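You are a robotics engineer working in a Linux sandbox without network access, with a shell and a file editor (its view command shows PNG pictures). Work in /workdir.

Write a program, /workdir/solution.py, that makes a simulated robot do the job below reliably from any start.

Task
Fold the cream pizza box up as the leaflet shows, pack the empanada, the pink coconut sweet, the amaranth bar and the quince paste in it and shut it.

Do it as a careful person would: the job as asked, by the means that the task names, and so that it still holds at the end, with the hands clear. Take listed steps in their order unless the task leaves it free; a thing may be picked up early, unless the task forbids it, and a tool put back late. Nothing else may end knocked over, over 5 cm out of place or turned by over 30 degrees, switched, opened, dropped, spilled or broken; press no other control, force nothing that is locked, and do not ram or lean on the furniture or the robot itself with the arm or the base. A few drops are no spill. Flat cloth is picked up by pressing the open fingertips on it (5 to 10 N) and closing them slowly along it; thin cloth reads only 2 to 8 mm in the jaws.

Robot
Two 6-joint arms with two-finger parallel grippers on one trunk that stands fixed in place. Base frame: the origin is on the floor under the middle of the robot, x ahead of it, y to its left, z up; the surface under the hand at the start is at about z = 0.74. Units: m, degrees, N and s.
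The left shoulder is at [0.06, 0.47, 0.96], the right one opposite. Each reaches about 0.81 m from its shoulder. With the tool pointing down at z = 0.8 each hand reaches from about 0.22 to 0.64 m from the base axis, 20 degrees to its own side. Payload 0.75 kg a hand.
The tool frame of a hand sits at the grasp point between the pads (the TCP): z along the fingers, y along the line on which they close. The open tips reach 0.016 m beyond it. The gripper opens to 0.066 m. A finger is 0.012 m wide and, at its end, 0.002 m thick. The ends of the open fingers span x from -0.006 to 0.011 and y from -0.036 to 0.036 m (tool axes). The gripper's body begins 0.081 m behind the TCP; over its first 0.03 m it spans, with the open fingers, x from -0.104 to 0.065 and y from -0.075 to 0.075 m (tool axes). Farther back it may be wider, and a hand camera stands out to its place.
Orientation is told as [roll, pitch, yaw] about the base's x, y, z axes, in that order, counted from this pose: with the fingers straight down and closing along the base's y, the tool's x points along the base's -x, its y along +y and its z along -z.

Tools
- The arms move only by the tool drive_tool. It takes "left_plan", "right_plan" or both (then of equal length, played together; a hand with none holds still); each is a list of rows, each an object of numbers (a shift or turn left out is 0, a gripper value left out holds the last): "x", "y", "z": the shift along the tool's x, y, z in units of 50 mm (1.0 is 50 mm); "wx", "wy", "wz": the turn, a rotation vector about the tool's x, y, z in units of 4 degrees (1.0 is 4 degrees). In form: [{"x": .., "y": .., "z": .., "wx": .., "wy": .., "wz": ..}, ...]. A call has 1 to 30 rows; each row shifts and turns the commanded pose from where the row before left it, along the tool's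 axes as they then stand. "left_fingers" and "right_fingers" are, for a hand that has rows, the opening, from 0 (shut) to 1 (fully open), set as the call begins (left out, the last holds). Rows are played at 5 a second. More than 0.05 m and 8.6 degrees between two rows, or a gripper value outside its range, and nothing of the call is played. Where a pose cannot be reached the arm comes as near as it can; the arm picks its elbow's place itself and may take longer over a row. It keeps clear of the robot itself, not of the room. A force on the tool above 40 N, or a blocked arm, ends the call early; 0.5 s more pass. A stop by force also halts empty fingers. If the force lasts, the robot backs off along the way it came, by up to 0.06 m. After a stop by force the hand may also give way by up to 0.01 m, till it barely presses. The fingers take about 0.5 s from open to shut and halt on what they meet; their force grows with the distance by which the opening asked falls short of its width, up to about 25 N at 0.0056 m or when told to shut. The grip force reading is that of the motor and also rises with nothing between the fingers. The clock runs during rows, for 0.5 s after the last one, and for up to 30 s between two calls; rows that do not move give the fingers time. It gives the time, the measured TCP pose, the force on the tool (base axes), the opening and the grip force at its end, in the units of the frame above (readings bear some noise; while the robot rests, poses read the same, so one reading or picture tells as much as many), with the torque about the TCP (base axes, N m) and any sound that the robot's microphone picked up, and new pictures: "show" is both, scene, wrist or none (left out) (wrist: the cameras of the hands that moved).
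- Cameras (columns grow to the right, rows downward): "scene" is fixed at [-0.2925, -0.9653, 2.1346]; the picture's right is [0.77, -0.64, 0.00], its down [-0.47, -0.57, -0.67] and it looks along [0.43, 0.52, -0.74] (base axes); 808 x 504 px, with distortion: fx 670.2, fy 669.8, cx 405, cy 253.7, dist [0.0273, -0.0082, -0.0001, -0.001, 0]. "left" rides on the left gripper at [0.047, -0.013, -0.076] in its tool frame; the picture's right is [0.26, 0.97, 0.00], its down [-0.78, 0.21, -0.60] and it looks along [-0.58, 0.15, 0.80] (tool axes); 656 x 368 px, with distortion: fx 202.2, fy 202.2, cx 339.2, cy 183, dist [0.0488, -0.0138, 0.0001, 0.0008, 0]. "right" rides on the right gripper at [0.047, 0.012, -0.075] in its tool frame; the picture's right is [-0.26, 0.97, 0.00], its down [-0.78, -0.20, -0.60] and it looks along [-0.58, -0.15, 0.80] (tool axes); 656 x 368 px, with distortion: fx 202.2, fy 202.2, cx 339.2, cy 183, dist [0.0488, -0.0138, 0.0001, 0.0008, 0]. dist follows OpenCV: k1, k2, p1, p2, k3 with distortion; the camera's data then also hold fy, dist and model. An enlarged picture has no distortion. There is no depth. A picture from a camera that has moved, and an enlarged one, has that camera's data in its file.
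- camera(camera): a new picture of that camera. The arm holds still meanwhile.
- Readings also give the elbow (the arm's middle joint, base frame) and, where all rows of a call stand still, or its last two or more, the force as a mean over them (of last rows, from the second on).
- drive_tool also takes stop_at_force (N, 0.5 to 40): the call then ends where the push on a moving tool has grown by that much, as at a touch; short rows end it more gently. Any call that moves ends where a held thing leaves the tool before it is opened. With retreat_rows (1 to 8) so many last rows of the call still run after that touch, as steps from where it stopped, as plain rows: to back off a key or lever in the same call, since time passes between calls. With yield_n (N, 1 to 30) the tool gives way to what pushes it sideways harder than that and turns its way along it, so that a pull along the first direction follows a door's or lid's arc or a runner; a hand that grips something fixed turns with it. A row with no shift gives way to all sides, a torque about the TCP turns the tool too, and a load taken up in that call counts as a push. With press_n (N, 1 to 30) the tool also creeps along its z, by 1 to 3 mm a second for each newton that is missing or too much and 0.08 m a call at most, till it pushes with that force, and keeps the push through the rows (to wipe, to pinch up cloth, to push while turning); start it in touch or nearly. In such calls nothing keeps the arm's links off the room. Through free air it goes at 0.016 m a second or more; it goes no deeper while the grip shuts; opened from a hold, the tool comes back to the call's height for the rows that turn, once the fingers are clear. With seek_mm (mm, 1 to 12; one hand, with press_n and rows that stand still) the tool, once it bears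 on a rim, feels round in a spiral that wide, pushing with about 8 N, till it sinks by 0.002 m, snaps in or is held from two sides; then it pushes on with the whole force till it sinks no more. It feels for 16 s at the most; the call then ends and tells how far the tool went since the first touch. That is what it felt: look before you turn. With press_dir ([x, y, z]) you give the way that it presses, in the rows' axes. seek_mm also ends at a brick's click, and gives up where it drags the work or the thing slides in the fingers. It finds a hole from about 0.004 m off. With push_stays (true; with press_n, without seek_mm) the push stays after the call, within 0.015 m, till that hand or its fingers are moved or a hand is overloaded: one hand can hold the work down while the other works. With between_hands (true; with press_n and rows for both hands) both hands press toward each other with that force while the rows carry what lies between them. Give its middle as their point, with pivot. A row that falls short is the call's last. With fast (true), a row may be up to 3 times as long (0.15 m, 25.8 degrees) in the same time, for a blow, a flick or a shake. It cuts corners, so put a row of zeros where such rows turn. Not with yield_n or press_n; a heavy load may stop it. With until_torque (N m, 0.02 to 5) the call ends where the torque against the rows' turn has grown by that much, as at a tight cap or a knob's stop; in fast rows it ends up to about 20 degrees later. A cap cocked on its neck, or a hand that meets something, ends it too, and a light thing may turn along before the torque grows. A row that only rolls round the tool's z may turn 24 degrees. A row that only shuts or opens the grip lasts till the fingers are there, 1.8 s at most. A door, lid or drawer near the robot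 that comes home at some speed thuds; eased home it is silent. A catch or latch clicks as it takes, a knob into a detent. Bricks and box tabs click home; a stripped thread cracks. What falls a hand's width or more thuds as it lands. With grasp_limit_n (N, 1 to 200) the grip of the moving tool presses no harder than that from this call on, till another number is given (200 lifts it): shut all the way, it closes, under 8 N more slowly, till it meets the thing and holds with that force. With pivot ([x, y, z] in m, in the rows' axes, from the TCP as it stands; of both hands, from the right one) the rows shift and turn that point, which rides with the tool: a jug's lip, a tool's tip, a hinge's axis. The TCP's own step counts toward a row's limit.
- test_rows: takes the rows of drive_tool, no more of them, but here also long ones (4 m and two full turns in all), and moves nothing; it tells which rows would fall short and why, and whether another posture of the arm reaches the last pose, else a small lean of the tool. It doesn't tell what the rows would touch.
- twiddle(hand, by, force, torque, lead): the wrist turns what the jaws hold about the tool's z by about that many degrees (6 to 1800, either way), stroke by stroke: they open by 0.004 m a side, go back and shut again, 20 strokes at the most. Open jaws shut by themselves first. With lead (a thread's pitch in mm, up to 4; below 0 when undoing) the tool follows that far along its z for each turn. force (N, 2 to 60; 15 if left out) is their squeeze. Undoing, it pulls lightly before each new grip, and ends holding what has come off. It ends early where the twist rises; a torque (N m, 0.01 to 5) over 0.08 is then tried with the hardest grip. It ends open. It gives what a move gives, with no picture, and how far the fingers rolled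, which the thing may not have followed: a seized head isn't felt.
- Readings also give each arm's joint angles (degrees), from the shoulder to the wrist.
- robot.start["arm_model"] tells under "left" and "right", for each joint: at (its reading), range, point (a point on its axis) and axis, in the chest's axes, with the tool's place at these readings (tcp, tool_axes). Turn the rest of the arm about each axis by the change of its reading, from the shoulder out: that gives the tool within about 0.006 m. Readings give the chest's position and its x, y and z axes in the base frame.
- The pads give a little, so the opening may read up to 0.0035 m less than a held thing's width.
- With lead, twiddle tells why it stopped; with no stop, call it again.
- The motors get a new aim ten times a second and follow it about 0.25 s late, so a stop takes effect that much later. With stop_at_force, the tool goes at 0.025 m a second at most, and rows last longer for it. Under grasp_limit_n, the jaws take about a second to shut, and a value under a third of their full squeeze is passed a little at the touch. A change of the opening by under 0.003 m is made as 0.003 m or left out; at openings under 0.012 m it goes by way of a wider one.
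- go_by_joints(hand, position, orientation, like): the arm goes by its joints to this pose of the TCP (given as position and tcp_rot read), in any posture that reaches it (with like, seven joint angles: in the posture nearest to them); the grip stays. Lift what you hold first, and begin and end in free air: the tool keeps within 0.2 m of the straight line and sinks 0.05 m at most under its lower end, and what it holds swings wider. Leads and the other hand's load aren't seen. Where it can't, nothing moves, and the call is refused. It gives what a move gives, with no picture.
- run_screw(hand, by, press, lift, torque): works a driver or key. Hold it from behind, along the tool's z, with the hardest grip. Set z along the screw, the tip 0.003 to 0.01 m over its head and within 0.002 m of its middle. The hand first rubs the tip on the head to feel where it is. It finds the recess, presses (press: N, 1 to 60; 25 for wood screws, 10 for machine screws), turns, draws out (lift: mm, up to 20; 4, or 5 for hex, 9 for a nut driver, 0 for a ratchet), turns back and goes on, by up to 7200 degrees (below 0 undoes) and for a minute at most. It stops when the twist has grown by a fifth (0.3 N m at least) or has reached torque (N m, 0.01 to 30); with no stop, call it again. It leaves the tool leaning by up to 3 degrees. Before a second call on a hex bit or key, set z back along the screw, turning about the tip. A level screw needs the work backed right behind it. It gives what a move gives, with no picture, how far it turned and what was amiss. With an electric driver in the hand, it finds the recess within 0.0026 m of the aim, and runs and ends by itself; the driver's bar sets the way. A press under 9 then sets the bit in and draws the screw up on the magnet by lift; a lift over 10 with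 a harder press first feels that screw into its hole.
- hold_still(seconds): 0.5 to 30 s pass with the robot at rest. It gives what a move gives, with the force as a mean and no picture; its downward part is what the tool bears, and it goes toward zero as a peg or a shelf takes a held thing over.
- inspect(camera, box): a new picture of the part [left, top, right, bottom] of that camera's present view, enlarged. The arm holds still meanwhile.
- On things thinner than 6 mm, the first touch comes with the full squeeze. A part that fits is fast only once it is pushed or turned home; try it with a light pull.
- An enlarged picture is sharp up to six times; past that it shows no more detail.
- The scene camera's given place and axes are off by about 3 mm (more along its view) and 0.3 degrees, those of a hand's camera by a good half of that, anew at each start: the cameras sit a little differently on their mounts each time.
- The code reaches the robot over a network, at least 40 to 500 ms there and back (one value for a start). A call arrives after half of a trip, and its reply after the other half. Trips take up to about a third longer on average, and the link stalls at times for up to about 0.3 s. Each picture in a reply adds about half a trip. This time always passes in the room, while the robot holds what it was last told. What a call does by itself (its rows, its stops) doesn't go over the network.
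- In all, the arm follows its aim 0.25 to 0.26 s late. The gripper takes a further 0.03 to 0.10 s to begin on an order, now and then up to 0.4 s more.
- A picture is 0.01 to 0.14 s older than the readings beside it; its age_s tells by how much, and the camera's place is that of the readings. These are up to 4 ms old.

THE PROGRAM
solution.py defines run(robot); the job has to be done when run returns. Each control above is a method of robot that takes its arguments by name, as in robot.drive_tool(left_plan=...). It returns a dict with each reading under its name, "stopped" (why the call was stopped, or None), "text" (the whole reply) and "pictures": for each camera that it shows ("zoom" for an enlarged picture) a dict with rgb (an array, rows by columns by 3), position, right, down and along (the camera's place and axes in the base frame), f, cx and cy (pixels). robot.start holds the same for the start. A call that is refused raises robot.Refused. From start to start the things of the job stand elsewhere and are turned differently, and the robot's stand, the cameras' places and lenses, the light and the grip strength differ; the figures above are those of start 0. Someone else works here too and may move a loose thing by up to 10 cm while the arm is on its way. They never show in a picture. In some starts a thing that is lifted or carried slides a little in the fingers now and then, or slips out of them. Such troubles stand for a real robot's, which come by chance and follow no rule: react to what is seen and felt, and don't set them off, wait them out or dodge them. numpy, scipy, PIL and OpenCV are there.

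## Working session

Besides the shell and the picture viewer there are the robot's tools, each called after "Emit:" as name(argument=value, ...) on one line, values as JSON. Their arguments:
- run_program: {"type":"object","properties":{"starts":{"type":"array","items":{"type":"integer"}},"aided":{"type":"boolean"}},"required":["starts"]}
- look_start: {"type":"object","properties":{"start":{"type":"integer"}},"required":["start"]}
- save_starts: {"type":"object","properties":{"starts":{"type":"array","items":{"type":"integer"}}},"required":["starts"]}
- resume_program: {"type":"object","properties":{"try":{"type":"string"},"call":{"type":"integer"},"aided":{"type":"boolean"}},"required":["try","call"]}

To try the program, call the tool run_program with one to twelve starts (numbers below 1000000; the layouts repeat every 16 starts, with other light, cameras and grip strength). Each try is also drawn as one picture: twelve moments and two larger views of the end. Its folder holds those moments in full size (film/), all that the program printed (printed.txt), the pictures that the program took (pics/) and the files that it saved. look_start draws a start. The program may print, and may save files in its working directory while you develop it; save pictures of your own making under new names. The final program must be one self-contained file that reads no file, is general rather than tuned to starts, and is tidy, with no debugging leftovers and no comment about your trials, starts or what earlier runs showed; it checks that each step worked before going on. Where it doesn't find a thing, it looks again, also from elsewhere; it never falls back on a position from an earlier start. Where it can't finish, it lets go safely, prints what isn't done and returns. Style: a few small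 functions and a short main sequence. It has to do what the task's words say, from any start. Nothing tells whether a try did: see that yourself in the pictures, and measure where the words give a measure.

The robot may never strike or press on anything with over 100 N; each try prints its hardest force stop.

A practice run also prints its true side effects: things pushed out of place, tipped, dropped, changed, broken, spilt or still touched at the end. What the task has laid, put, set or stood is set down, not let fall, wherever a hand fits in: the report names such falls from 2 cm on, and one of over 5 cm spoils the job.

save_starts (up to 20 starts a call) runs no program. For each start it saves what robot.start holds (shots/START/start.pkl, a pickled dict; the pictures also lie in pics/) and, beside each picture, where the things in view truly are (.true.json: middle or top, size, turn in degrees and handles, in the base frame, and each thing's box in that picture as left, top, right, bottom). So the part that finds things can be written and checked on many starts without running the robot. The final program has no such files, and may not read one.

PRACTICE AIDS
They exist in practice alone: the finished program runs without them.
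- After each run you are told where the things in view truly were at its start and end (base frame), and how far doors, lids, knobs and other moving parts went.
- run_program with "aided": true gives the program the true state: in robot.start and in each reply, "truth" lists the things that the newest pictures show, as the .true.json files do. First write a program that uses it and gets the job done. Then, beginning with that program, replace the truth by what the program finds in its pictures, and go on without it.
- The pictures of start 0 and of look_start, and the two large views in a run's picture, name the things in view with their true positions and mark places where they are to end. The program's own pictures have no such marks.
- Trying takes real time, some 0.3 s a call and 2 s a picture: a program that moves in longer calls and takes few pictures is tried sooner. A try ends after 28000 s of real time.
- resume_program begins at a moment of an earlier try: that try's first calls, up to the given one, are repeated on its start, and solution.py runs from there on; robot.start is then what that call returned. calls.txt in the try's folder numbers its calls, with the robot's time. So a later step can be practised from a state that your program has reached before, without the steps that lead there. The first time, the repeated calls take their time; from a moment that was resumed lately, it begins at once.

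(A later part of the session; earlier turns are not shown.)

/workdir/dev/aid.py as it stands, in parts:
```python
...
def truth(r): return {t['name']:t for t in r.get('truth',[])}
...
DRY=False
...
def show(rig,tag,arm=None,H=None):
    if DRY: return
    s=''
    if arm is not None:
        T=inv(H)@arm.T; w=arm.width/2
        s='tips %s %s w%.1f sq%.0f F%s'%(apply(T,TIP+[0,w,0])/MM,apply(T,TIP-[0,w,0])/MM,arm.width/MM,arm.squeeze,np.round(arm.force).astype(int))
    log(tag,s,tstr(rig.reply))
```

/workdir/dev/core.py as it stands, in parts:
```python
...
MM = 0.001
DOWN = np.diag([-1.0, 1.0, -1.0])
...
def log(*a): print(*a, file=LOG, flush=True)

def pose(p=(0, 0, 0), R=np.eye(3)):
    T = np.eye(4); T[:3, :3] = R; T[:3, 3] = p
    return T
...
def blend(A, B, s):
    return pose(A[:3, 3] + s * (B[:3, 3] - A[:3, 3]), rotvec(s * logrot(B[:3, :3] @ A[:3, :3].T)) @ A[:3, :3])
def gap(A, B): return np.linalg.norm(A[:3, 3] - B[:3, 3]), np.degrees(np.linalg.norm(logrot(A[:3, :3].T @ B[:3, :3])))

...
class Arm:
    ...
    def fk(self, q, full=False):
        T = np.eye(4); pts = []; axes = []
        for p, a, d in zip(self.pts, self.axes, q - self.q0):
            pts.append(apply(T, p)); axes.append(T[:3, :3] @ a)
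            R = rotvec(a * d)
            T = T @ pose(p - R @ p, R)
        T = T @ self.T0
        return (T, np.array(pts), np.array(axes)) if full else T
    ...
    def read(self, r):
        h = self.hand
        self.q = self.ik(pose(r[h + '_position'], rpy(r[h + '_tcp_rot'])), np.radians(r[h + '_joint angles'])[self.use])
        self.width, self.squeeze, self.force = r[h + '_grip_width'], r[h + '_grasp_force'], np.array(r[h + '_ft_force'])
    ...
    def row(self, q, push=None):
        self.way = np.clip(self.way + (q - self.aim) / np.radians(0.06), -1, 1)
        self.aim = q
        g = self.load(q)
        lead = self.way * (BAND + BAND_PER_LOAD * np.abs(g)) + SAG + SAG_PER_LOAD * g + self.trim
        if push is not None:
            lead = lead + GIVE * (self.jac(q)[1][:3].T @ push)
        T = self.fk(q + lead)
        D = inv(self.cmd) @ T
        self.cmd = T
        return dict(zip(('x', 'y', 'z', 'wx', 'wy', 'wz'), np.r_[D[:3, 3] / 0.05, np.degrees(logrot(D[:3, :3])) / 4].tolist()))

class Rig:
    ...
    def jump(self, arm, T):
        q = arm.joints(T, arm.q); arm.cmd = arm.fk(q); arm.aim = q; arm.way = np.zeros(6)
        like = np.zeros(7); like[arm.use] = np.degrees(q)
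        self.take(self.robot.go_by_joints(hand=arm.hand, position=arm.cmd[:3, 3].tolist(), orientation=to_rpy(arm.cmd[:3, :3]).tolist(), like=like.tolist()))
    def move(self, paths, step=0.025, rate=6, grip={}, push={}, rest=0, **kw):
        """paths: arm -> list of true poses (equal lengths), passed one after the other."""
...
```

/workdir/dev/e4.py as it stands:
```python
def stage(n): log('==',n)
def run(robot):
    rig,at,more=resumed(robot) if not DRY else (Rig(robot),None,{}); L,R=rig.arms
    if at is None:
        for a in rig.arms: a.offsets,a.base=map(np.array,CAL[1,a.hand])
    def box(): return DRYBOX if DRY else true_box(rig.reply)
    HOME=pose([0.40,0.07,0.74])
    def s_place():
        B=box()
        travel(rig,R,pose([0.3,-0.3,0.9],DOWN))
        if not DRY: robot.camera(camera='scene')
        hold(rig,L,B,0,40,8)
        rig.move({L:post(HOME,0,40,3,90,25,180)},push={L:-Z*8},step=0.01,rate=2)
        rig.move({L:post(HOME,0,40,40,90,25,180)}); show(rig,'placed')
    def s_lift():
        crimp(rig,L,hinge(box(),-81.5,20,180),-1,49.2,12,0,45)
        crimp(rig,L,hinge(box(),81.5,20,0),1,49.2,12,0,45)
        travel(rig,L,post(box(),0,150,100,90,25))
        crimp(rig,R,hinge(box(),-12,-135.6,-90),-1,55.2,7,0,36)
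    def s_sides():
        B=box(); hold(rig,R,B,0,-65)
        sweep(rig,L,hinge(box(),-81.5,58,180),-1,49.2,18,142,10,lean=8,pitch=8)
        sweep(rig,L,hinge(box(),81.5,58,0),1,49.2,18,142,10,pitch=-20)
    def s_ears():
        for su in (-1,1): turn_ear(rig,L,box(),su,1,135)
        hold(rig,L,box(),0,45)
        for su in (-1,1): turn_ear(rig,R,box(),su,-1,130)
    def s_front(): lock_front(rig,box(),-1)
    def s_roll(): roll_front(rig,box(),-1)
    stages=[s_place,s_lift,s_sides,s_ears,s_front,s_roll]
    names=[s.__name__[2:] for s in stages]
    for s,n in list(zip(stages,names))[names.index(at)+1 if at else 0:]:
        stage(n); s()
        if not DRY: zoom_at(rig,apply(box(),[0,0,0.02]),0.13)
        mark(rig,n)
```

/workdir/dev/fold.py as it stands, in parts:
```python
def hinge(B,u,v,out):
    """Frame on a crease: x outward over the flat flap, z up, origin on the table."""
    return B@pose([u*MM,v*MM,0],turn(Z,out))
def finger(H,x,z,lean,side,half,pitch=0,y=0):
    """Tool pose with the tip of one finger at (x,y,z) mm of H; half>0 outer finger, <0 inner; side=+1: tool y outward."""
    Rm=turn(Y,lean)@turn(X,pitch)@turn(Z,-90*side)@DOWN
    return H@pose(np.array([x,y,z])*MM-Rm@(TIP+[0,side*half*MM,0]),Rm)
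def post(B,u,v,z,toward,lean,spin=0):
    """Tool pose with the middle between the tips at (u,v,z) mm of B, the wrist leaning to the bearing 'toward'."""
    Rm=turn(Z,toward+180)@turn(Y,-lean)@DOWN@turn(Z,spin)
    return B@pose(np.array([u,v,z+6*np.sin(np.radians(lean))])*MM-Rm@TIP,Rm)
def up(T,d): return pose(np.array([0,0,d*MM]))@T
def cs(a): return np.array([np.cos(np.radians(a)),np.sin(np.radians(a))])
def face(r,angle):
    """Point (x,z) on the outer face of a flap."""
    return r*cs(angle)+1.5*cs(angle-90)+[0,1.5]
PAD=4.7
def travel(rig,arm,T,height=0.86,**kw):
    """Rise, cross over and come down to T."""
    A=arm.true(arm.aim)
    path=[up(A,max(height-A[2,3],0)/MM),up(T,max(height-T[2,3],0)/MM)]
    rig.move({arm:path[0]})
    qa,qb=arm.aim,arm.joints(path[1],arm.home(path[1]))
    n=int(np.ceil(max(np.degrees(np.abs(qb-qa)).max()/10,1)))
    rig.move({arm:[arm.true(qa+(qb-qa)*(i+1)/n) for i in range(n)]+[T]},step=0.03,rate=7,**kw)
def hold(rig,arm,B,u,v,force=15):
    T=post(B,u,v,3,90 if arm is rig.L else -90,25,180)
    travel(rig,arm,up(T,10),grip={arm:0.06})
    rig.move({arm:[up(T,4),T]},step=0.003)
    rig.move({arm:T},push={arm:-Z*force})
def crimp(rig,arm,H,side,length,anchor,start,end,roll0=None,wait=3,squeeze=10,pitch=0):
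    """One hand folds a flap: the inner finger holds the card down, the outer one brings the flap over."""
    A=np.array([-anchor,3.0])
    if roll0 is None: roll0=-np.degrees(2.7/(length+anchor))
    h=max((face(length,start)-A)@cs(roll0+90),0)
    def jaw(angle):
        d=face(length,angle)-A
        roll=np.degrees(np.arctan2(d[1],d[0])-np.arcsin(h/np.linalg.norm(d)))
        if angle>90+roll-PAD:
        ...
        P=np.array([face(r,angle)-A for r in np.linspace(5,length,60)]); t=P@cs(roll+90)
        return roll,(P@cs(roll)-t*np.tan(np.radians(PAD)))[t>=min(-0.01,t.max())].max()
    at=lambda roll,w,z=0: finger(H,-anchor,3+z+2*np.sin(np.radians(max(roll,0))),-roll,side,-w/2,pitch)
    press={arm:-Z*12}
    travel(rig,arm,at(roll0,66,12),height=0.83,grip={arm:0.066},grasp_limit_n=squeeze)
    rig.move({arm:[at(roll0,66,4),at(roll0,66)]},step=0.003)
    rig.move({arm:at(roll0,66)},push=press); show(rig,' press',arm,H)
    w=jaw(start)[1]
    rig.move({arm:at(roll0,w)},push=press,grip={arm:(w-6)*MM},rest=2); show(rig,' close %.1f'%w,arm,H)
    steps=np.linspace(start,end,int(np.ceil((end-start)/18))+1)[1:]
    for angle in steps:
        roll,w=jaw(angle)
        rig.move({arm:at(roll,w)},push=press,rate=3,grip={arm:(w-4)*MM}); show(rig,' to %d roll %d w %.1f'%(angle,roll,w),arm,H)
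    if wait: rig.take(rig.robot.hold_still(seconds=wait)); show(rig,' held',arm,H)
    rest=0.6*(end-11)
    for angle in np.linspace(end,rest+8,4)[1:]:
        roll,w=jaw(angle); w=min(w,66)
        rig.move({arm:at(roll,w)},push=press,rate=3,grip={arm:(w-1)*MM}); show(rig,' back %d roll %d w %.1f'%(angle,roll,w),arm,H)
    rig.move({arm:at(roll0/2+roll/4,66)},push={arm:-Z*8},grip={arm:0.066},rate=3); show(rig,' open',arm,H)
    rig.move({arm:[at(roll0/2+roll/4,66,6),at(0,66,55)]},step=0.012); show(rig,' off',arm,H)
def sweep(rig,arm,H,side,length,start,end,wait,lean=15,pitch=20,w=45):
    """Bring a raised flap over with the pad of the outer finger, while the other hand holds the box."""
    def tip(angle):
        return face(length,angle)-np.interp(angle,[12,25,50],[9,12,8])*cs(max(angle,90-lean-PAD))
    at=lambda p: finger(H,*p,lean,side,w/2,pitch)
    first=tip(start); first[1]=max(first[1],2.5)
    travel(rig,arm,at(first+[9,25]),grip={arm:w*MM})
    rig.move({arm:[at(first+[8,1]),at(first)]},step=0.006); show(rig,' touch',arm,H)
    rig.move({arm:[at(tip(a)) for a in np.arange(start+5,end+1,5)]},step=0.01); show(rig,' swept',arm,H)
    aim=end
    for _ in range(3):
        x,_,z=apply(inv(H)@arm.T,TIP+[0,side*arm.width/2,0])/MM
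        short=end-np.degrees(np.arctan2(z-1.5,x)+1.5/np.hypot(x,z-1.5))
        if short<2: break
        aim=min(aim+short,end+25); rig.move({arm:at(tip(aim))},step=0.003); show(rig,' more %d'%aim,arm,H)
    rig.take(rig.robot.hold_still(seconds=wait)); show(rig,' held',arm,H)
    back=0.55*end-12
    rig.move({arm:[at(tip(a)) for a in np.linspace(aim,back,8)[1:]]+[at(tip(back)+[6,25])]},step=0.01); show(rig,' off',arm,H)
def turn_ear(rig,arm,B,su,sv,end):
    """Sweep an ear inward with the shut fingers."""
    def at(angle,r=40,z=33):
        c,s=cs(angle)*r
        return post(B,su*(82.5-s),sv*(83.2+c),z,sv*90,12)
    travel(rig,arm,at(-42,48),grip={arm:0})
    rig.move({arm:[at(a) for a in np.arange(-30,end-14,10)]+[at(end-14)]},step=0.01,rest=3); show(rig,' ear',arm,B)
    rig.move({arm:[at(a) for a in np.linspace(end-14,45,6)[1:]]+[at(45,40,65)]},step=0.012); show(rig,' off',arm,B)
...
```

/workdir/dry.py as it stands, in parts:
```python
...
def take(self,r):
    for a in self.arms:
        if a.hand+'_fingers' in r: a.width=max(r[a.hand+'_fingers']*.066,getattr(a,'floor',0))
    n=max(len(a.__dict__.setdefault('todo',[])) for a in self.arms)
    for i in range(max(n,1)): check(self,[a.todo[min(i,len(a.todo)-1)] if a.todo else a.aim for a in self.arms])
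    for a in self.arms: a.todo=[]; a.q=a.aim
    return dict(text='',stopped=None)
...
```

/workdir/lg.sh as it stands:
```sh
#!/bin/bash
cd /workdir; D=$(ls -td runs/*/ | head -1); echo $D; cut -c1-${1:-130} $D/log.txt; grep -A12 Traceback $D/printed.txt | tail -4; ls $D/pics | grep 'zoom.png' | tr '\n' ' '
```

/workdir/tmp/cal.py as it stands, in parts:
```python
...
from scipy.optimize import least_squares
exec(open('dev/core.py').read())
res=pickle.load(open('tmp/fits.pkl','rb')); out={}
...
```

Emit:
run_program(starts=[1], aided=true)

```text
start 1: the program crashed; ended at 44 s after 27 calls; force stops 0; side effects: none; picture: runs/014_start1/film.png
truly, at the start (base frame, m): cream pizza box middle [0.428, 0.063, 0.741], turned 1.0 degrees; empanada middle [0.444, -0.359, 0.759], turned -163.0 degrees; cream pizza box inside top [0.428, 0.065, 0.743], turned 1.0 degrees; pink coconut sweet middle [0.413, -0.279, 0.759], turned 107.0 degrees; amaranth bar middle [0.512, -0.249, 0.758], turned -167.0 degrees; quince paste middle [0.542, -0.328, 0.758], turned -159.0 degrees; cream pizza box left side middle [0.322, 0.062, 0.741], turned to 0.0 degrees (shut 90.0, open 0.0); sweets board middle [0.478, -0.303, 0.744], turned 107.0 degrees; cream pizza box left front ear middle [0.323, -0.05, 0.741], turned to -0.0 degrees (shut 90.0, open 0.0); cream pizza box front wall middle [0.429, -0.048, 0.741], turned to -0.0 degrees (shut 90.0, open 0.0); cream pizza box wall top middle [0.429, -0.076, 0.741], turned to -0.0 degrees (shut 90.0, open 0.0); cream pizza box left back ear middle [0.321, 0.173, 0.741], turned to 0.0 degrees (shut 90.0, open 0.0); cream pizza box back wall middle [0.427, 0.175, 0.741], turned to -0.0 degrees (shut 90.0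, open 0.0); cream pizza box inner wall middle [0.43, -0.103, 0.741], turned to 0.0 degrees (shut 90.0, open 0.0); cream pizza box right side middle [0.534, 0.065, 0.741], turned to 0.0 degrees (shut 90.0, open 0.0); cream pizza box right front ear middle [0.535, -0.048, 0.741], turned to -0.0 degrees (shut 90.0, open 0.0)
truly, at the end (base frame, m): cream pizza box middle [0.433, 0.064, 0.742], turned 1.0 degrees; empanada middle [0.444, -0.359, 0.759], turned -163.0 degrees; cream pizza box inside top [0.433, 0.066, 0.743], turned 1.0 degrees; pink coconut sweet middle [0.413, -0.279, 0.759], turned 107.0 degrees; amaranth bar middle [0.512, -0.249, 0.758], turned -167.0 degrees; quince paste middle [0.542, -0.328, 0.758], turned -159.0 degrees; cream pizza box left side middle [0.327, 0.062, 0.742], turned to 0.7 degrees (shut 90.0, open 0.0); cream pizza box left back ear middle [0.324, 0.173, 0.742], turned to 0.0 degrees (shut 90.0, open 0.0); cream pizza box left front ear middle [0.329, -0.05, 0.742], turned to 0.0 degrees (shut 90.0, open 0.0); cream pizza box back wall middle [0.43, 0.176, 0.742], turned to 0.0 degrees (shut 90.0, open 0.0); cream pizza box front wall middle [0.435, -0.047, 0.742], turned to 0.0 degrees (shut 90.0, open 0.0); cream pizza box wall top middle [0.436, -0.075, 0.742], turned to 0.0 degrees (shut 90.0, open 0.0); cream pizza box left lid wing middle [0.332, 0.283, 0.742], turned to 0.0 degrees (shut 90.0, open 0.0); cream pizza box inner wall middle [0.436, -0.102, 0.742], turned to 0.0 degrees (shut 90.0, open 0.0); cream pizza box right side middle [0.539, 0.066, 0.742], turned to 0.0 degrees (shut 90.0, open 0.0); sweets board middle [0.478, -0.303, 0.744], turned 107.0 degrees
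truly, parts that move: cream pizza box left side turns from 90 (shut) to 0 (open) degrees: 0 at the start, 0 to 0.7 on the way, 0.7 at the end; cream pizza box left front ear turns from 90 (shut) to 0 (open) degrees: -0 at the start, -0 to -0 on the way, 0 at the end; cream pizza box front wall turns from 90 (shut) to 0 (open) degrees: -0 at the start, -0 to -0 on the way, 0 at the end; cream pizza box wall top turns from 90 (shut) to 0 (open) degrees: -0 at the start, -0 to -0 on the way, 0 at the end; cream pizza box left back ear turns from 90 (shut) to 0 (open) degrees: 0 at the start, 0 to 0 on the way, 0 at the end; cream pizza box back wall turns from 90 (shut) to 0 (open) degrees: -0 at the start, -0 to -0 on the way, 0 at the end; cream pizza box inner wall turns from 90 (shut) to 0 (open) degrees: 0 at the start, 0 to 0 on the way, 0 at the end; cream pizza box right side turns from 90 (shut) to 0 (open) degrees: 0 at the start, 0 to 0 on the way, 0 at the end
Traceback (most recent call last):
  File "solution.py", line 330, in run
    stage(n); s()
              ~^^
  File "solution.py", line 314, in s_lift
    crimp(rig,L,hinge(box(),81.5,20,0),1,49.2,12,0,45)
    ~~~~~^^^^^^^^^^^^^^^^^^^^^^^^^^^^^^^^^^^^^^^^^^^^^
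  File "solution.py", line 231, in crimp
    travel(rig,arm,at(roll0,66,12),height=0.83,grip={arm:0.066},grasp_limit_n=squeeze)
    ~~~~~~^^^^^^^^^^^^^^^^^^^^^^^^^^^^^^^^^^^^^^^^^^^^^^^^^^^^^^^^^^^^^^^^^^^^^^^^^^^^
  File "solution.py", line 210, in travel
    rig.move({arm:[arm.true(qa+(qb-qa)*(i+1)/n) for i in range(n)]+[T]},step=0.03,rate=7,**kw)
    ~~~~~~~~^^^^^^^^^^^^^^^^^^^^^^^^^^^^^^^^^^^^^^^^^^^^^^^^^^^^^^^^^^^^^^^^^^^^^^^^^^^^^^^^^^
  File "solution.py", line 127, in move
    if gap(a.true(q), T)[0] > 1e-3: raise RuntimeError(f'{a.hand} out of reach {T[:3,3]*1000} {np.degrees(q)}')
                                    ^^^^^^^^^^^^^^^^^^^^^^^^^^^^^^^^^^^^^^^^^^^^^^^^^^^^^^^^^^^^^^^^^^^^^^^^^^^
RuntimeError: left out of reach [534.   84.2 822.2] [ 37.8  69.8   1.7   4.  100.7 -49.5]
```

```bash
cd /workdir; ./lg.sh
```

```text
runs/014_start1/
== place
placed  box(425,64,742|1 t0) 
MARK place 15.2 box(425,64,742|1 t0) SL0 SR0 FL0 BL0 BR0 FW0 WT0 BW0 LID0 WL0 
== lift
 press tips [-11.5  -0.6   3.3] [54.2 -0.7  0.1] w65.8 sq0 F[ 2 -4  9] box(425,64,742|1 t0) 
 close 61.3 tips [-7.2 -1.2  3. ] [50.3 -1.5  0.6] w57.6 sq6 F[-7  9  6] box(424,64,741|0 t0) 
 to 15 roll 9 w 60.7 tips [-8.4 -0.3  3.9] [48.1 -0.6 13. ] w57.2 sq0 F[-10  13   6] box(427,64,741|1 t0) 
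 to 30 roll 21 w 59.5 tips [-9.6 -0.3  4.2] [40.9 -0.6 23.2] w54.0 sq0 F[-12  10   4] box(427,64,741|1 t0) 
 to 45 roll 33 w 57.7 tips [-12.    0.3   4.3] [33.3  0.2 33.3] w53.8 sq0 F[-15  13   6] box(429,64,741|1 t0) 
 held tips [-12.4   0.6   4.2] [32.8  0.4 33.3] w53.8 sq0 F[-13  11   6] box(430,64,741|1 t0) 
 back 39 roll 29 w 58.4 tips [-13.9   0.5   4.2] [36.4  0.  31.4] w57.2 sq0 F[ 12 -13  -2] box(431,64,741|1 t0) 
 back 33 roll 24 w 59.1 tips [-14.2  -0.    4. ] [38.5 -0.5 27.3] w57.6 sq0 F[ 13 -14  -4] box(431,64,741|1 t0) 
 back 28 roll 20 w 59.7 tips [-13.9  -1.1   4.2] [40.6 -1.2 23.5] w57.8 sq0 F[ 13 -13  -4] box(431,64,742|1 t0) 
 open tips [-12.   -0.4   4.6] [53.7 -0.5  9.2] w65.8 sq0 F[  9 -12  -6] box(433,64,742|1 t0) 
 off tips [-13.5   2.2  68.5] [52.3  2.5 67.8] w65.8 sq0 F[ 10 -14  -4] box(433,64,742|1 t0) 
    crimp(rig,L,hinge(box(),81.5,20,0),1,49.2,12,0,45)
    ~~~~~^^^^^^^^^^^^^^^^^^^^^^^^^^^^^^^^^^^^^^^^^^^^^
  File "solution.py", line 231, in crimp
    travel(rig,arm,at(roll0,66,12),height=0.83,grip={arm:0.066},grasp_limit_n=squeeze)
011_zoom.png 
```

```bash
cd /workdir; python3 - <<'E'
s=open('dev/e4.py').read()
s=s.replace("        travel(rig,R,pose([0.3,-0.3,0.9],DOWN))","        rig.jump(R,pose([0.3,-0.3,0.95],DOWN)); rig.jump(L,post(B,0,40,120,90,25,180))")
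open('dev/e4.py','w').write(s)
s=open('dev/fold.py').read()
s=s.replace("grip={arm:(w-6)*MM}","grip={arm:(w-12)*MM}").replace("grip={arm:(w-4)*MM}","grip={arm:(w-8)*MM}").replace("grip={arm:(w-1)*MM}","grip={arm:(w-5)*MM}")
s=s.replace("    rig.move({arm:at(roll0,w)},push=press,grip","    rig.move({arm:at(roll0,w-3)},push=press,grip").replace("rig.move({arm:at(roll,w)},push=press,rate=3","rig.move({arm:at(roll,w-3)},push=press,rate=3")
open('dev/fold.py','w').write(s)
E
./mk.sh core.py aid.py cal.py fold.py e4.py; python3 dry.py 2>&1 | grep =
```

```text
11:58:18
lift       r limit=1 crimp:239<s_lift:316
sides      l platf=13 sweep:254<s_sides:319
```

Emit:
run_program(starts=[1], aided=true)

```text
start 1: the program crashed; ended at 65 s after 41 calls; force stops 0; side effects: none; picture: runs/015_start1/film.png
truly, at the start (base frame, m): cream pizza box middle [0.428, 0.063, 0.741], turned 1.0 degrees; empanada middle [0.444, -0.359, 0.759], turned -163.0 degrees; cream pizza box inside top [0.428, 0.065, 0.743], turned 1.0 degrees; pink coconut sweet middle [0.413, -0.279, 0.759], turned 107.0 degrees; amaranth bar middle [0.512, -0.249, 0.758], turned -167.0 degrees; quince paste middle [0.542, -0.328, 0.758], turned -159.0 degrees; cream pizza box left side middle [0.322, 0.062, 0.741], turned to 0.0 degrees (shut 90.0, open 0.0); sweets board middle [0.478, -0.303, 0.744], turned 107.0 degrees; cream pizza box left front ear middle [0.323, -0.05, 0.741], turned to -0.0 degrees (shut 90.0, open 0.0); cream pizza box front wall middle [0.429, -0.048, 0.741], turned to -0.0 degrees (shut 90.0, open 0.0); cream pizza box wall top middle [0.429, -0.076, 0.741], turned to -0.0 degrees (shut 90.0, open 0.0); cream pizza box left back ear middle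 [0.321, 0.173, 0.741], turned to 0.0 degrees (shut 90.0, open 0.0); cream pizza box back wall middle [0.427, 0.175, 0.741], turned to -0.0 degrees (shut 90.0, open 0.0); cream pizza box inner wall middle [0.43, -0.103, 0.741], turned to 0.0 degrees (shut 90.0, open 0.0); cream pizza box right side middle [0.534, 0.065, 0.741], turned to 0.0 degrees (shut 90.0, open 0.0); cream pizza box right front ear middle [0.535, -0.048, 0.741], turned to -0.0 degrees (shut 90.0, open 0.0)
truly, at the end (base frame, m): cream pizza box middle [0.402, 0.074, 0.742], turned 0.0 degrees; empanada middle [0.444, -0.359, 0.759], turned -163.0 degrees; cream pizza box inside top [0.402, 0.075, 0.743], turned 0.0 degrees; pink coconut sweet middle [0.413, -0.279, 0.759], turned 107.0 degrees; amaranth bar middle [0.512, -0.249, 0.758], turned -167.0 degrees; quince paste middle [0.542, -0.328, 0.758], turned -159.0 degrees; cream pizza box right side middle [0.509, 0.074, 0.742], turned to 0.0 degrees (shut 90.0, open 0.0); cream pizza box right back ear middle [0.508, 0.185, 0.742], turned to 0.0 degrees (shut 90.0, open 0.0); cream pizza box right front ear middle [0.509, -0.038, 0.742], turned to 0.0 degrees (shut 90.0, open 0.0); cream pizza box back wall middle [0.402, 0.185, 0.741], turned to -0.0 degrees (shut 90.0, open 0.0); cream pizza box front wall middle [0.403, -0.038, 0.742], turned to 0.0 degrees (shut 90.0, open 0.0); cream pizza box wall top middle [0.403, -0.066, 0.742], turned to -0.0 degrees (shut 90.0, open 0.0); cream pizza box right lid wing middle [0.497, 0.295, 0.742], turned to 0.0 degrees (shut 90.0, open 0.0); cream pizza box inner wall middle [0.403, -0.093, 0.742], turned to -0.0 degrees (shut 90.0, open 0.0); cream pizza box left side middle [0.297, 0.073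, 0.747], turned to 12.7 degrees (shut 90.0, open 0.0); cream pizza box lid middle [0.401, 0.291, 0.741], turned to 0.0 degrees (shut 90.0, open 0.0)
truly, parts that move: cream pizza box left side turns from 90 (shut) to 0 (open) degrees: 0 at the start, 0 to 29.4 on the way, 12.7 at the end; cream pizza box left front ear turns from 90 (shut) to 0 (open) degrees: -0 at the start, -0 to -0 on the way, 0 at the end; cream pizza box front wall turns from 90 (shut) to 0 (open) degrees: -0 at the start, -0 to -0 on the way, 0 at the end; cream pizza box wall top turns from 90 (shut) to 0 (open) degrees: -0 at the start, -0 to -0 on the way, -0 at the end; cream pizza box left back ear turns from 90 (shut) to 0 (open) degrees: 0 at the start, 0 to 0 on the way, 0 at the end; cream pizza box back wall turns from 90 (shut) to 0 (open) degrees: -0 at the start, -0 to -0 on the way, -0 at the end; cream pizza box inner wall turns from 90 (shut) to 0 (open) degrees: 0 at the start, 0 to 0 on the way, -0 at the end; cream pizza box right side turns from 90 (shut) to 0 (open) degrees: 0 at the start, 0 to 0.3 on the way, 0 at the end
Traceback (most recent call last):
  File "solution.py", line 330, in run
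    stage(n); s()
              ~^^
  File "solution.py", line 315, in s_lift
    travel(rig,L,post(box(),0,150,100,90,25))
    ~~~~~~^^^^^^^^^^^^^^^^^^^^^^^^^^^^^^^^^^^
  File "solution.py", line 207, in travel
    rig.move({arm:path[0]})
    ~~~~~~~~^^^^^^^^^^^^^^^
  File "solution.py", line 134, in move
    r = self.take(self.robot.drive_tool(**args, **kw))
                  ~~~~~~~~~~~~~~~~~~~~~^^^^^^^^^^^^^^
Refused: row 1 steps farther than a row can; nothing moved
```

```bash
cd /workdir; ./lg.sh
```

```text
runs/015_start1/
== place
placed  box(406,71,742|0 t0) 
MARK place 12.0 box(406,71,742|0 t0) SL0 SR0 FL0 BL0 BR0 FW0 WT0 BW0 LID0 WL0 
== lift
 press tips [-10.   -0.6   2.9] [55.7 -0.8  0.1] w65.8 sq0 F[ 5 -9 17] box(406,71,741|0 t0) 
 close 61.3 tips [-9.4 -1.1  2.8] [49.8 -1.7  0.4] w59.2 sq9 F[-9  9 14] box(405,71,741|0 t0) 
 to 15 roll 9 w 60.7 tips [-9.2 -0.8  3.2] [48.5 -1.3 12.5] w58.4 sq10 F[-11  10  15] box(405,71,741|0 t0) SL14 
 to 30 roll 21 w 59.5 tips [-9.5 -0.4  3.3] [43.7 -1.  24.2] w57.2 sq10 F[-12  10  18] box(405,71,741|0 t0) SL29 
 to 45 roll 33 w 57.7 tips [-7.4 -0.2  4. ] [32.1 -0.3 29.9] w47.2 sq0 F[-13  11  16] box(406,71,741|0 t0) SL13 
 held tips [-7.6 -0.2  4. ] [31.7 -0.2 30.2] w47.2 sq0 F[-13  10  15] box(406,71,741|0 t0) 
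 back 39 roll 29 w 58.4 tips [-8.7  0.1  3.9] [36.   0.  28.7] w51.2 sq0 F[  9 -11   5] box(407,71,741|0 t0) 
 back 33 roll 24 w 59.1 tips [-9.2 -0.   3.7] [38.9 -0.3 25.5] w52.8 sq0 F[  8 -10   5] box(407,71,741|0 t0) 
 back 28 roll 20 w 59.7 tips [-9.3 -0.2  3.5] [40.7 -0.5 21.6] w53.2 sq0 F[  9 -12   5] box(408,71,741|0 t0) 
 open tips [-12.9  -1.2   3.3] [53.  -1.7  7.5] w66.0 sq0 F[ 10 -12  -1] box(411,72,741|0 t0) 
 off tips [-12.1   0.   58. ] [53.9 -0.3 58. ] w66.0 sq0 F[  9 -12  -6] box(410,72,742|0 t0) 
 press tips [52.5  0.8  0.3] [-12.2   1.    3.2] w64.8 sq0 F[-4  2 18] box(410,72,741|0 t0) 
 close 61.3 tips [45.7  2.7  1. ] [-11.2   2.7   3.5] w57.0 sq8 F[ 20 -14   4] box(408,73,741|0 t0) 
 to 15 roll 9 w 60.7 tips [40.4  3.3 11.3] [-10.4   3.1   3.7] w51.4 sq0 F[ 17 -13   4] box(406,73,741|1 t0) 
 to 30 roll 21 w 59.5 tips [35.6  3.8 21.9] [-12.    3.6   4. ] w50.8 sq0 F[ 14 -13   2] box(405,74,741|1 t0) 
 to 45 roll 33 w 57.7 tips [30.1  4.1 32.2] [-12.3   3.6   4.2] w50.8 sq0 F[ 9 -9  4] box(405,74,741|1 t0) 
 held tips [29.8  3.9 32.3] [-12.6   3.6   4.3] w50.8 sq0 F[ 9 -8  3] box(405,74,741|1 t0) 
 back 39 roll 29 w 58.4 tips [32.   3.2 29.3] [-13.9   3.5   4.1] w52.4 sq0 F[-12  13  18] box(403,74,741|0 t0) 
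 back 33 roll 24 w 59.1 tips [34.3  3.3 25.1] [-13.9   3.5   3.6] w52.8 sq0 F[-12  11  17] box(403,74,741|0 t0) 
 back 28 roll 20 w 59.7 tips [38.   3.5 21.9] [-13.7   3.5   3.6] w54.8 sq0 F[-11  12  16] box(403,74,741|0 t0) 
 open tips [51.4  2.8  7. ] [-14.5   3.1   3.3] w66.0 sq0 F[-19  15  13] box(402,74,741|0 t0) 
 off tips [53.8  0.2 58.4] [-12.2  -0.1  58.4] w66.0 sq0 F[-22  18   0] box(402,74,742|0 t0) 
    travel(rig,L,post(box(),0,150,100,90,25))
    ~~~~~~^^^^^^^^^^^^^^^^^^^^^^^^^^^^^^^^^^^
  File "solution.py", line 207, in travel
    rig.move({arm:path[0]})
011_zoom.png 
```

```bash
cd /workdir
python3 - <<'E'
s=open('dev/core.py').read()
s=s.replace("""        T = self.fk(q + lead)
        D =""","""        T = self.fk(q + lead)
        T = blend(self.cmd, T, min(1, *np.array([0.048, 8.3]) / np.maximum(gap(self.cmd, T), 1e-9)))
        D =""")
open('dev/core.py','w').write(s)
s=open('dev/fold.py').read()
a=s.index("def crimp"); b=s.index("def sweep")
s=s[:a]+'''def crimp(rig,arm,H,side,length,start,goal,wait,reach=61,most=44):
    """One hand folds a flap: the inner finger holds the card down, the outer one brings the flap over."""
    edge=face(length,start)
    roll0=np.interp(start,[0,6,35,60,80],[-3.6,-2,0,15,28])
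    anchor=min((reach-(edge[1]-3)*np.sin(np.radians(roll0)))/np.cos(np.radians(roll0))-edge[0],45)
    A=np.array([-anchor,3.0])
    h=max((edge-A)@cs(roll0+90),0)
    def jaw(angle):
        d=face(length,angle)-A
        roll=np.degrees(np.arctan2(d[1],d[0])-np.arcsin(min(h/np.linalg.norm(d),1)))
        if angle>90+roll-PAD:
            d=face(length-h,angle)-A; roll=np.degrees(np.arctan2(d[1],d[0]))
        P=np.array([face(r,angle)-A for r in np.linspace(5,length,80)]); t=P@cs(roll+90)
        return roll,(P@cs(roll)-t*np.tan(np.radians(PAD)))[t>=min(-0.01,t.max())].max()
    end=start
    while end<min(goal,26 if start<4 else 110 if h>length-24 else 180) and jaw(end+2)[0]<most: end+=2
    log(' crimp from %d to %d anchor %d h %d'%(start,end,anchor,h))
    at=lambda roll,w,z=0: finger(H,-anchor,3+z+2*np.sin(np.radians(max(roll,0))),-roll,side,-w/2)
    press={arm:-Z*15}
    travel(rig,arm,at(roll0,66,edge[1]+10),height=0.83,grip={arm:0.066},grasp_limit_n=10)
    rig.move({arm:[at(roll0,66,10),at(roll0,66,4),at(roll0,66)]},step=0.006)
    rig.move({arm:at(roll0,66)},push=press); show(rig,'  press',arm,H)
    roll,w=roll0,jaw(start)[1]
    rig.move({arm:at(roll,w-2)},push=press,grip={arm:(w-12)*MM},rest=1); show(rig,'  close %.1f'%w,arm,H)
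    for angle in np.linspace(start,end,int(np.ceil((end-start)/26))+1)[1:]:
        roll,w=jaw(angle)
        rig.move({arm:at(roll,w-2)},push=press,rate=4,grip={arm:(w-9)*MM}); show(rig,'  to %d roll %d w %.1f'%(angle,roll,w),arm,H)
    if wait and end>40: rig.take(rig.robot.hold_still(seconds=wait)); show(rig,'  held',arm,H)
    rest=max(0.6*(end-11),start)
    for angle in np.linspace(end,rest+6,int(np.ceil((end-rest)/26))+1)[1:]:
        roll,w=jaw(angle); w=min(w,66)
        rig.move({arm:at(roll,w-1)},push={arm:-Z*10},rate=4,grip={arm:(w-2)*MM})
    w=min(w+8,66)
    rig.move({arm:[at(roll,w,1),at(roll,w,4)]},grip={arm:w*MM}); show(rig,'  open',arm,H)
    T=at(roll,w,4)@pose([0,0,-(h+12)*MM])
    rig.move({arm:[T,up(T,30)]},step=0.012); show(rig,'  off',arm,H)
    return 0.6*(end-11)
'''+s[b:]
open('dev/fold.py','w').write(s)
s=open('dev/e4.py').read()
a=s.index("    def s_lift"); b=s.index("    def s_sides")
s=s[:a]+'''    def angle(*names): return sum(truth(rig.reply)['cream pizza box '+n]['now'] for n in names)
    def raise_flap(arm,names,u,v,out,side,length,rest,goal,**k):
        a=0
        for _ in range(6):
            a2=crimp(rig,arm,hinge(box(),u,v,out),side,length,a,goal,4,**k)
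            a=a2 if DRY else angle(*names)
            if a>=rest: break
    def s_lift():
        raise_flap(L,['left side'],-81.5,30,180,-1,49.2,18,52)
        raise_flap(L,['right side'],81.5,55,0,1,49.2,18,52)
'''+s[b:]
s=s.replace("HOME=pose([0.40,0.07,0.74])","HOME=pose([0.40,0.125,0.74]); FRONT=pose([0.40,0.055,0.74])")
s=s.replace("""    def s_ears():
        for su in (-1,1): turn_ear(rig,L,box(),su,1,135)
        hold(rig,L,box(),0,45)
""","""    def s_back():
        for su in (-1,1): turn_ear(rig,L,box(),su,1,135)
        hold(rig,L,box(),0,45)
        travel(rig,R,post(FRONT,0,-170,100,-90,0,-90))
        rig.move({L:post(FRONT,0,45,3,90,25,180)},push={L:-Z*15},step=0.01,rate=2)
    def s_inner():
        raise_flap(R,['wall top','inner wall'],0,-135.6,-90,-1,55.2,11,44,reach=62,most=28)
    def s_ears():
""").replace("s_sides,s_ears","s_sides,s_back,s_inner,s_ears")
s=s.replace("-1,49.2,18,142,10,lean=8,pitch=8)","-1,49.2,20 if DRY else angle('left side'),142,10,lean=8,pitch=8)").replace("1,49.2,18,142,10,pitch=-20)","1,49.2,20 if DRY else angle('right side'),142,10,pitch=-10)")
s=s.replace("def box(): return DRYBOX if DRY","def box(): return (FRONT if DONE[0]>3 else HOME) if DRY").replace("stage(n); s()","DONE[0]=names.index(n); stage(n); s()").replace("def run(robot):","DONE=[0]\ndef run(robot):")
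open('dev/e4.py','w').write(s)
E
./mk.sh core.py aid.py cal.py fold.py e4.py; python3 dry.py 2>&1 | tail
```

```text
12:01:56
place      
lift       
sides      l platf=14 sweep:261<s_sides:332; apart=4 travel:211<hold:214<s_sides:331
back       
inner      
ears       
front      
roll       
```

```bash
cd /workdir; sed -i 's/        B=box(); hold(rig,R,B,0,-65)/        travel(rig,L,post(box(),-20,130,90,90,10)); hold(rig,R,box(),0,-65)/' dev/e4.py; ./mk.sh core.py aid.py cal.py fold.py e4.py; python3 dry.py 2>&1 | grep =
```

```text
12:02:11
sides      l platf=14 sweep:261<s_sides:332
```

Emit:
run_program(starts=[1], aided=true)

```text
start 1: the program crashed; ended at 343 s after 191 calls; force stops 2, the hardest at 40 N; side effects: none; picture: runs/016_start1/film.png
truly, at the start (base frame, m): cream pizza box middle [0.428, 0.063, 0.741], turned 1.0 degrees; empanada middle [0.444, -0.359, 0.759], turned -163.0 degrees; cream pizza box inside top [0.428, 0.065, 0.743], turned 1.0 degrees; pink coconut sweet middle [0.413, -0.279, 0.759], turned 107.0 degrees; amaranth bar middle [0.512, -0.249, 0.758], turned -167.0 degrees; quince paste middle [0.542, -0.328, 0.758], turned -159.0 degrees; cream pizza box left side middle [0.322, 0.062, 0.741], turned to 0.0 degrees (shut 90.0, open 0.0); sweets board middle [0.478, -0.303, 0.744], turned 107.0 degrees; cream pizza box left front ear middle [0.323, -0.05, 0.741], turned to -0.0 degrees (shut 90.0, open 0.0); cream pizza box front wall middle [0.429, -0.048, 0.741], turned to -0.0 degrees (shut 90.0, open 0.0); cream pizza box wall top middle [0.429, -0.076, 0.741], turned to -0.0 degrees (shut 90.0, open 0.0); cream pizza box left back ear middle [0.321, 0.173, 0.741], turned to 0.0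 degrees (shut 90.0, open 0.0); cream pizza box back wall middle [0.427, 0.175, 0.741], turned to -0.0 degrees (shut 90.0, open 0.0); cream pizza box inner wall middle [0.43, -0.103, 0.741], turned to 0.0 degrees (shut 90.0, open 0.0); cream pizza box right side middle [0.534, 0.065, 0.741], turned to 0.0 degrees (shut 90.0, open 0.0); cream pizza box right front ear middle [0.535, -0.048, 0.741], turned to -0.0 degrees (shut 90.0, open 0.0)
truly, at the end (base frame, m): cream pizza box middle [0.408, 0.093, 0.742], turned 2.0 degrees; empanada middle [0.444, -0.359, 0.759], turned -163.0 degrees; cream pizza box inside top [0.408, 0.095, 0.743], turned 2.0 degrees; pink coconut sweet middle [0.413, -0.279, 0.759], turned 107.0 degrees; amaranth bar middle [0.512, -0.249, 0.758], turned -167.0 degrees; quince paste middle [0.542, -0.328, 0.758], turned -159.0 degrees; cream pizza box back wall middle [0.403, 0.204, 0.741], turned to -0.0 degrees (shut 90.0, open 0.0); cream pizza box left side middle [0.304, 0.089, 0.752], turned to 24.9 degrees (shut 90.0, open 0.0); cream pizza box left back ear middle [0.3, 0.2, 0.752], turned to 0.0 degrees (shut 90.0, open 0.0); cream pizza box right side middle [0.514, 0.097, 0.742], turned to 0.1 degrees (shut 90.0, open 0.0); cream pizza box left front ear middle [0.308, -0.023, 0.752], turned to -0.0 degrees (shut 90.0, open 0.0); cream pizza box front wall middle [0.412, -0.018, 0.742], turned to -0.0 degrees (shut 90.0, open 0.0); cream pizza box wall top middle [0.413, -0.046, 0.742], turned to 0.2 degrees (shut 90.0, open 0.0); cream pizza box right back ear middle [0.509, 0.208, 0.742], turned to 0.0 degrees (shut 90.0, open 0.0); cream pizza box inner wall middle [0.414, -0.074, 0.742], turned to 0.2 degrees (shut 90.0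, open 0.0); cream pizza box lid middle [0.399, 0.31, 0.741], turned to 0.0 degrees (shut 90.0, open 0.0)
truly, parts that move: cream pizza box left side turns from 90 (shut) to 0 (open) degrees: 0 at the start, 0 to 50.6 on the way, 24.9 at the end; cream pizza box left front ear turns from 90 (shut) to 0 (open) degrees: -0 at the start, -0 to -0 on the way, -0 at the end; cream pizza box front wall turns from 90 (shut) to 0 (open) degrees: -0 at the start, -0.1 to 0.1 on the way, -0 at the end; cream pizza box wall top turns from 90 (shut) to 0 (open) degrees: -0 at the start, -0 to 13.3 on the way, 0.2 at the end; cream pizza box left back ear turns from 90 (shut) to 0 (open) degrees: 0 at the start, 0 to 0 on the way, 0 at the end; cream pizza box back wall turns from 90 (shut) to 0 (open) degrees: -0 at the start, -0 to 0.1 on the way, -0 at the end; cream pizza box inner wall turns from 90 (shut) to 0 (open) degrees: 0 at the start, -0.4 to 13.4 on the way, 0.2 at the end; cream pizza box right side turns from 90 (shut) to 0 (open) degrees: 0 at the start, 0 to 0.2 on the way, 0.1 at the end
Traceback (most recent call last):
  File "solution.py", line 348, in run
    DONE[0]=names.index(n); stage(n); s()
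                                      ~^^
  File "solution.py", line 342, in s_ears
    for su in (-1,1): turn_ear(rig,R,box(),su,-1,130)
                      ~~~~~~~~^^^^^^^^^^^^^^^^^^^^^^^
  File "solution.py", line 277, in turn_ear
    travel(rig,arm,at(-42,48),grip={arm:0})
    ~~~~~~^^^^^^^^^^^^^^^^^^^^^^^^^^^^^^^^^
  File "solution.py", line 211, in travel
    rig.move({arm:[arm.true(qa+(qb-qa)*(i+1)/n) for i in range(n)]+[T]},step=0.03,rate=7,**kw)
    ~~~~~~~~^^^^^^^^^^^^^^^^^^^^^^^^^^^^^^^^^^^^^^^^^^^^^^^^^^^^^^^^^^^^^^^^^^^^^^^^^^^^^^^^^^
  File "solution.py", line 128, in move
    if gap(a.true(q), T)[0] > 1e-3: raise RuntimeError(f'{a.hand} out of reach {T[:3,3]*1000} {np.degrees(q)}')
                                    ^^^^^^^^^^^^^^^^^^^^^^^^^^^^^^^^^^^^^^^^^^^^^^^^^^^^^^^^^^^^^^^^^^^^^^^^^^^
RuntimeError: right out of reach [521.3 -27.7 862.5] [ 43.1  69.7   4.5   5.1  89.4 -49. ]
```

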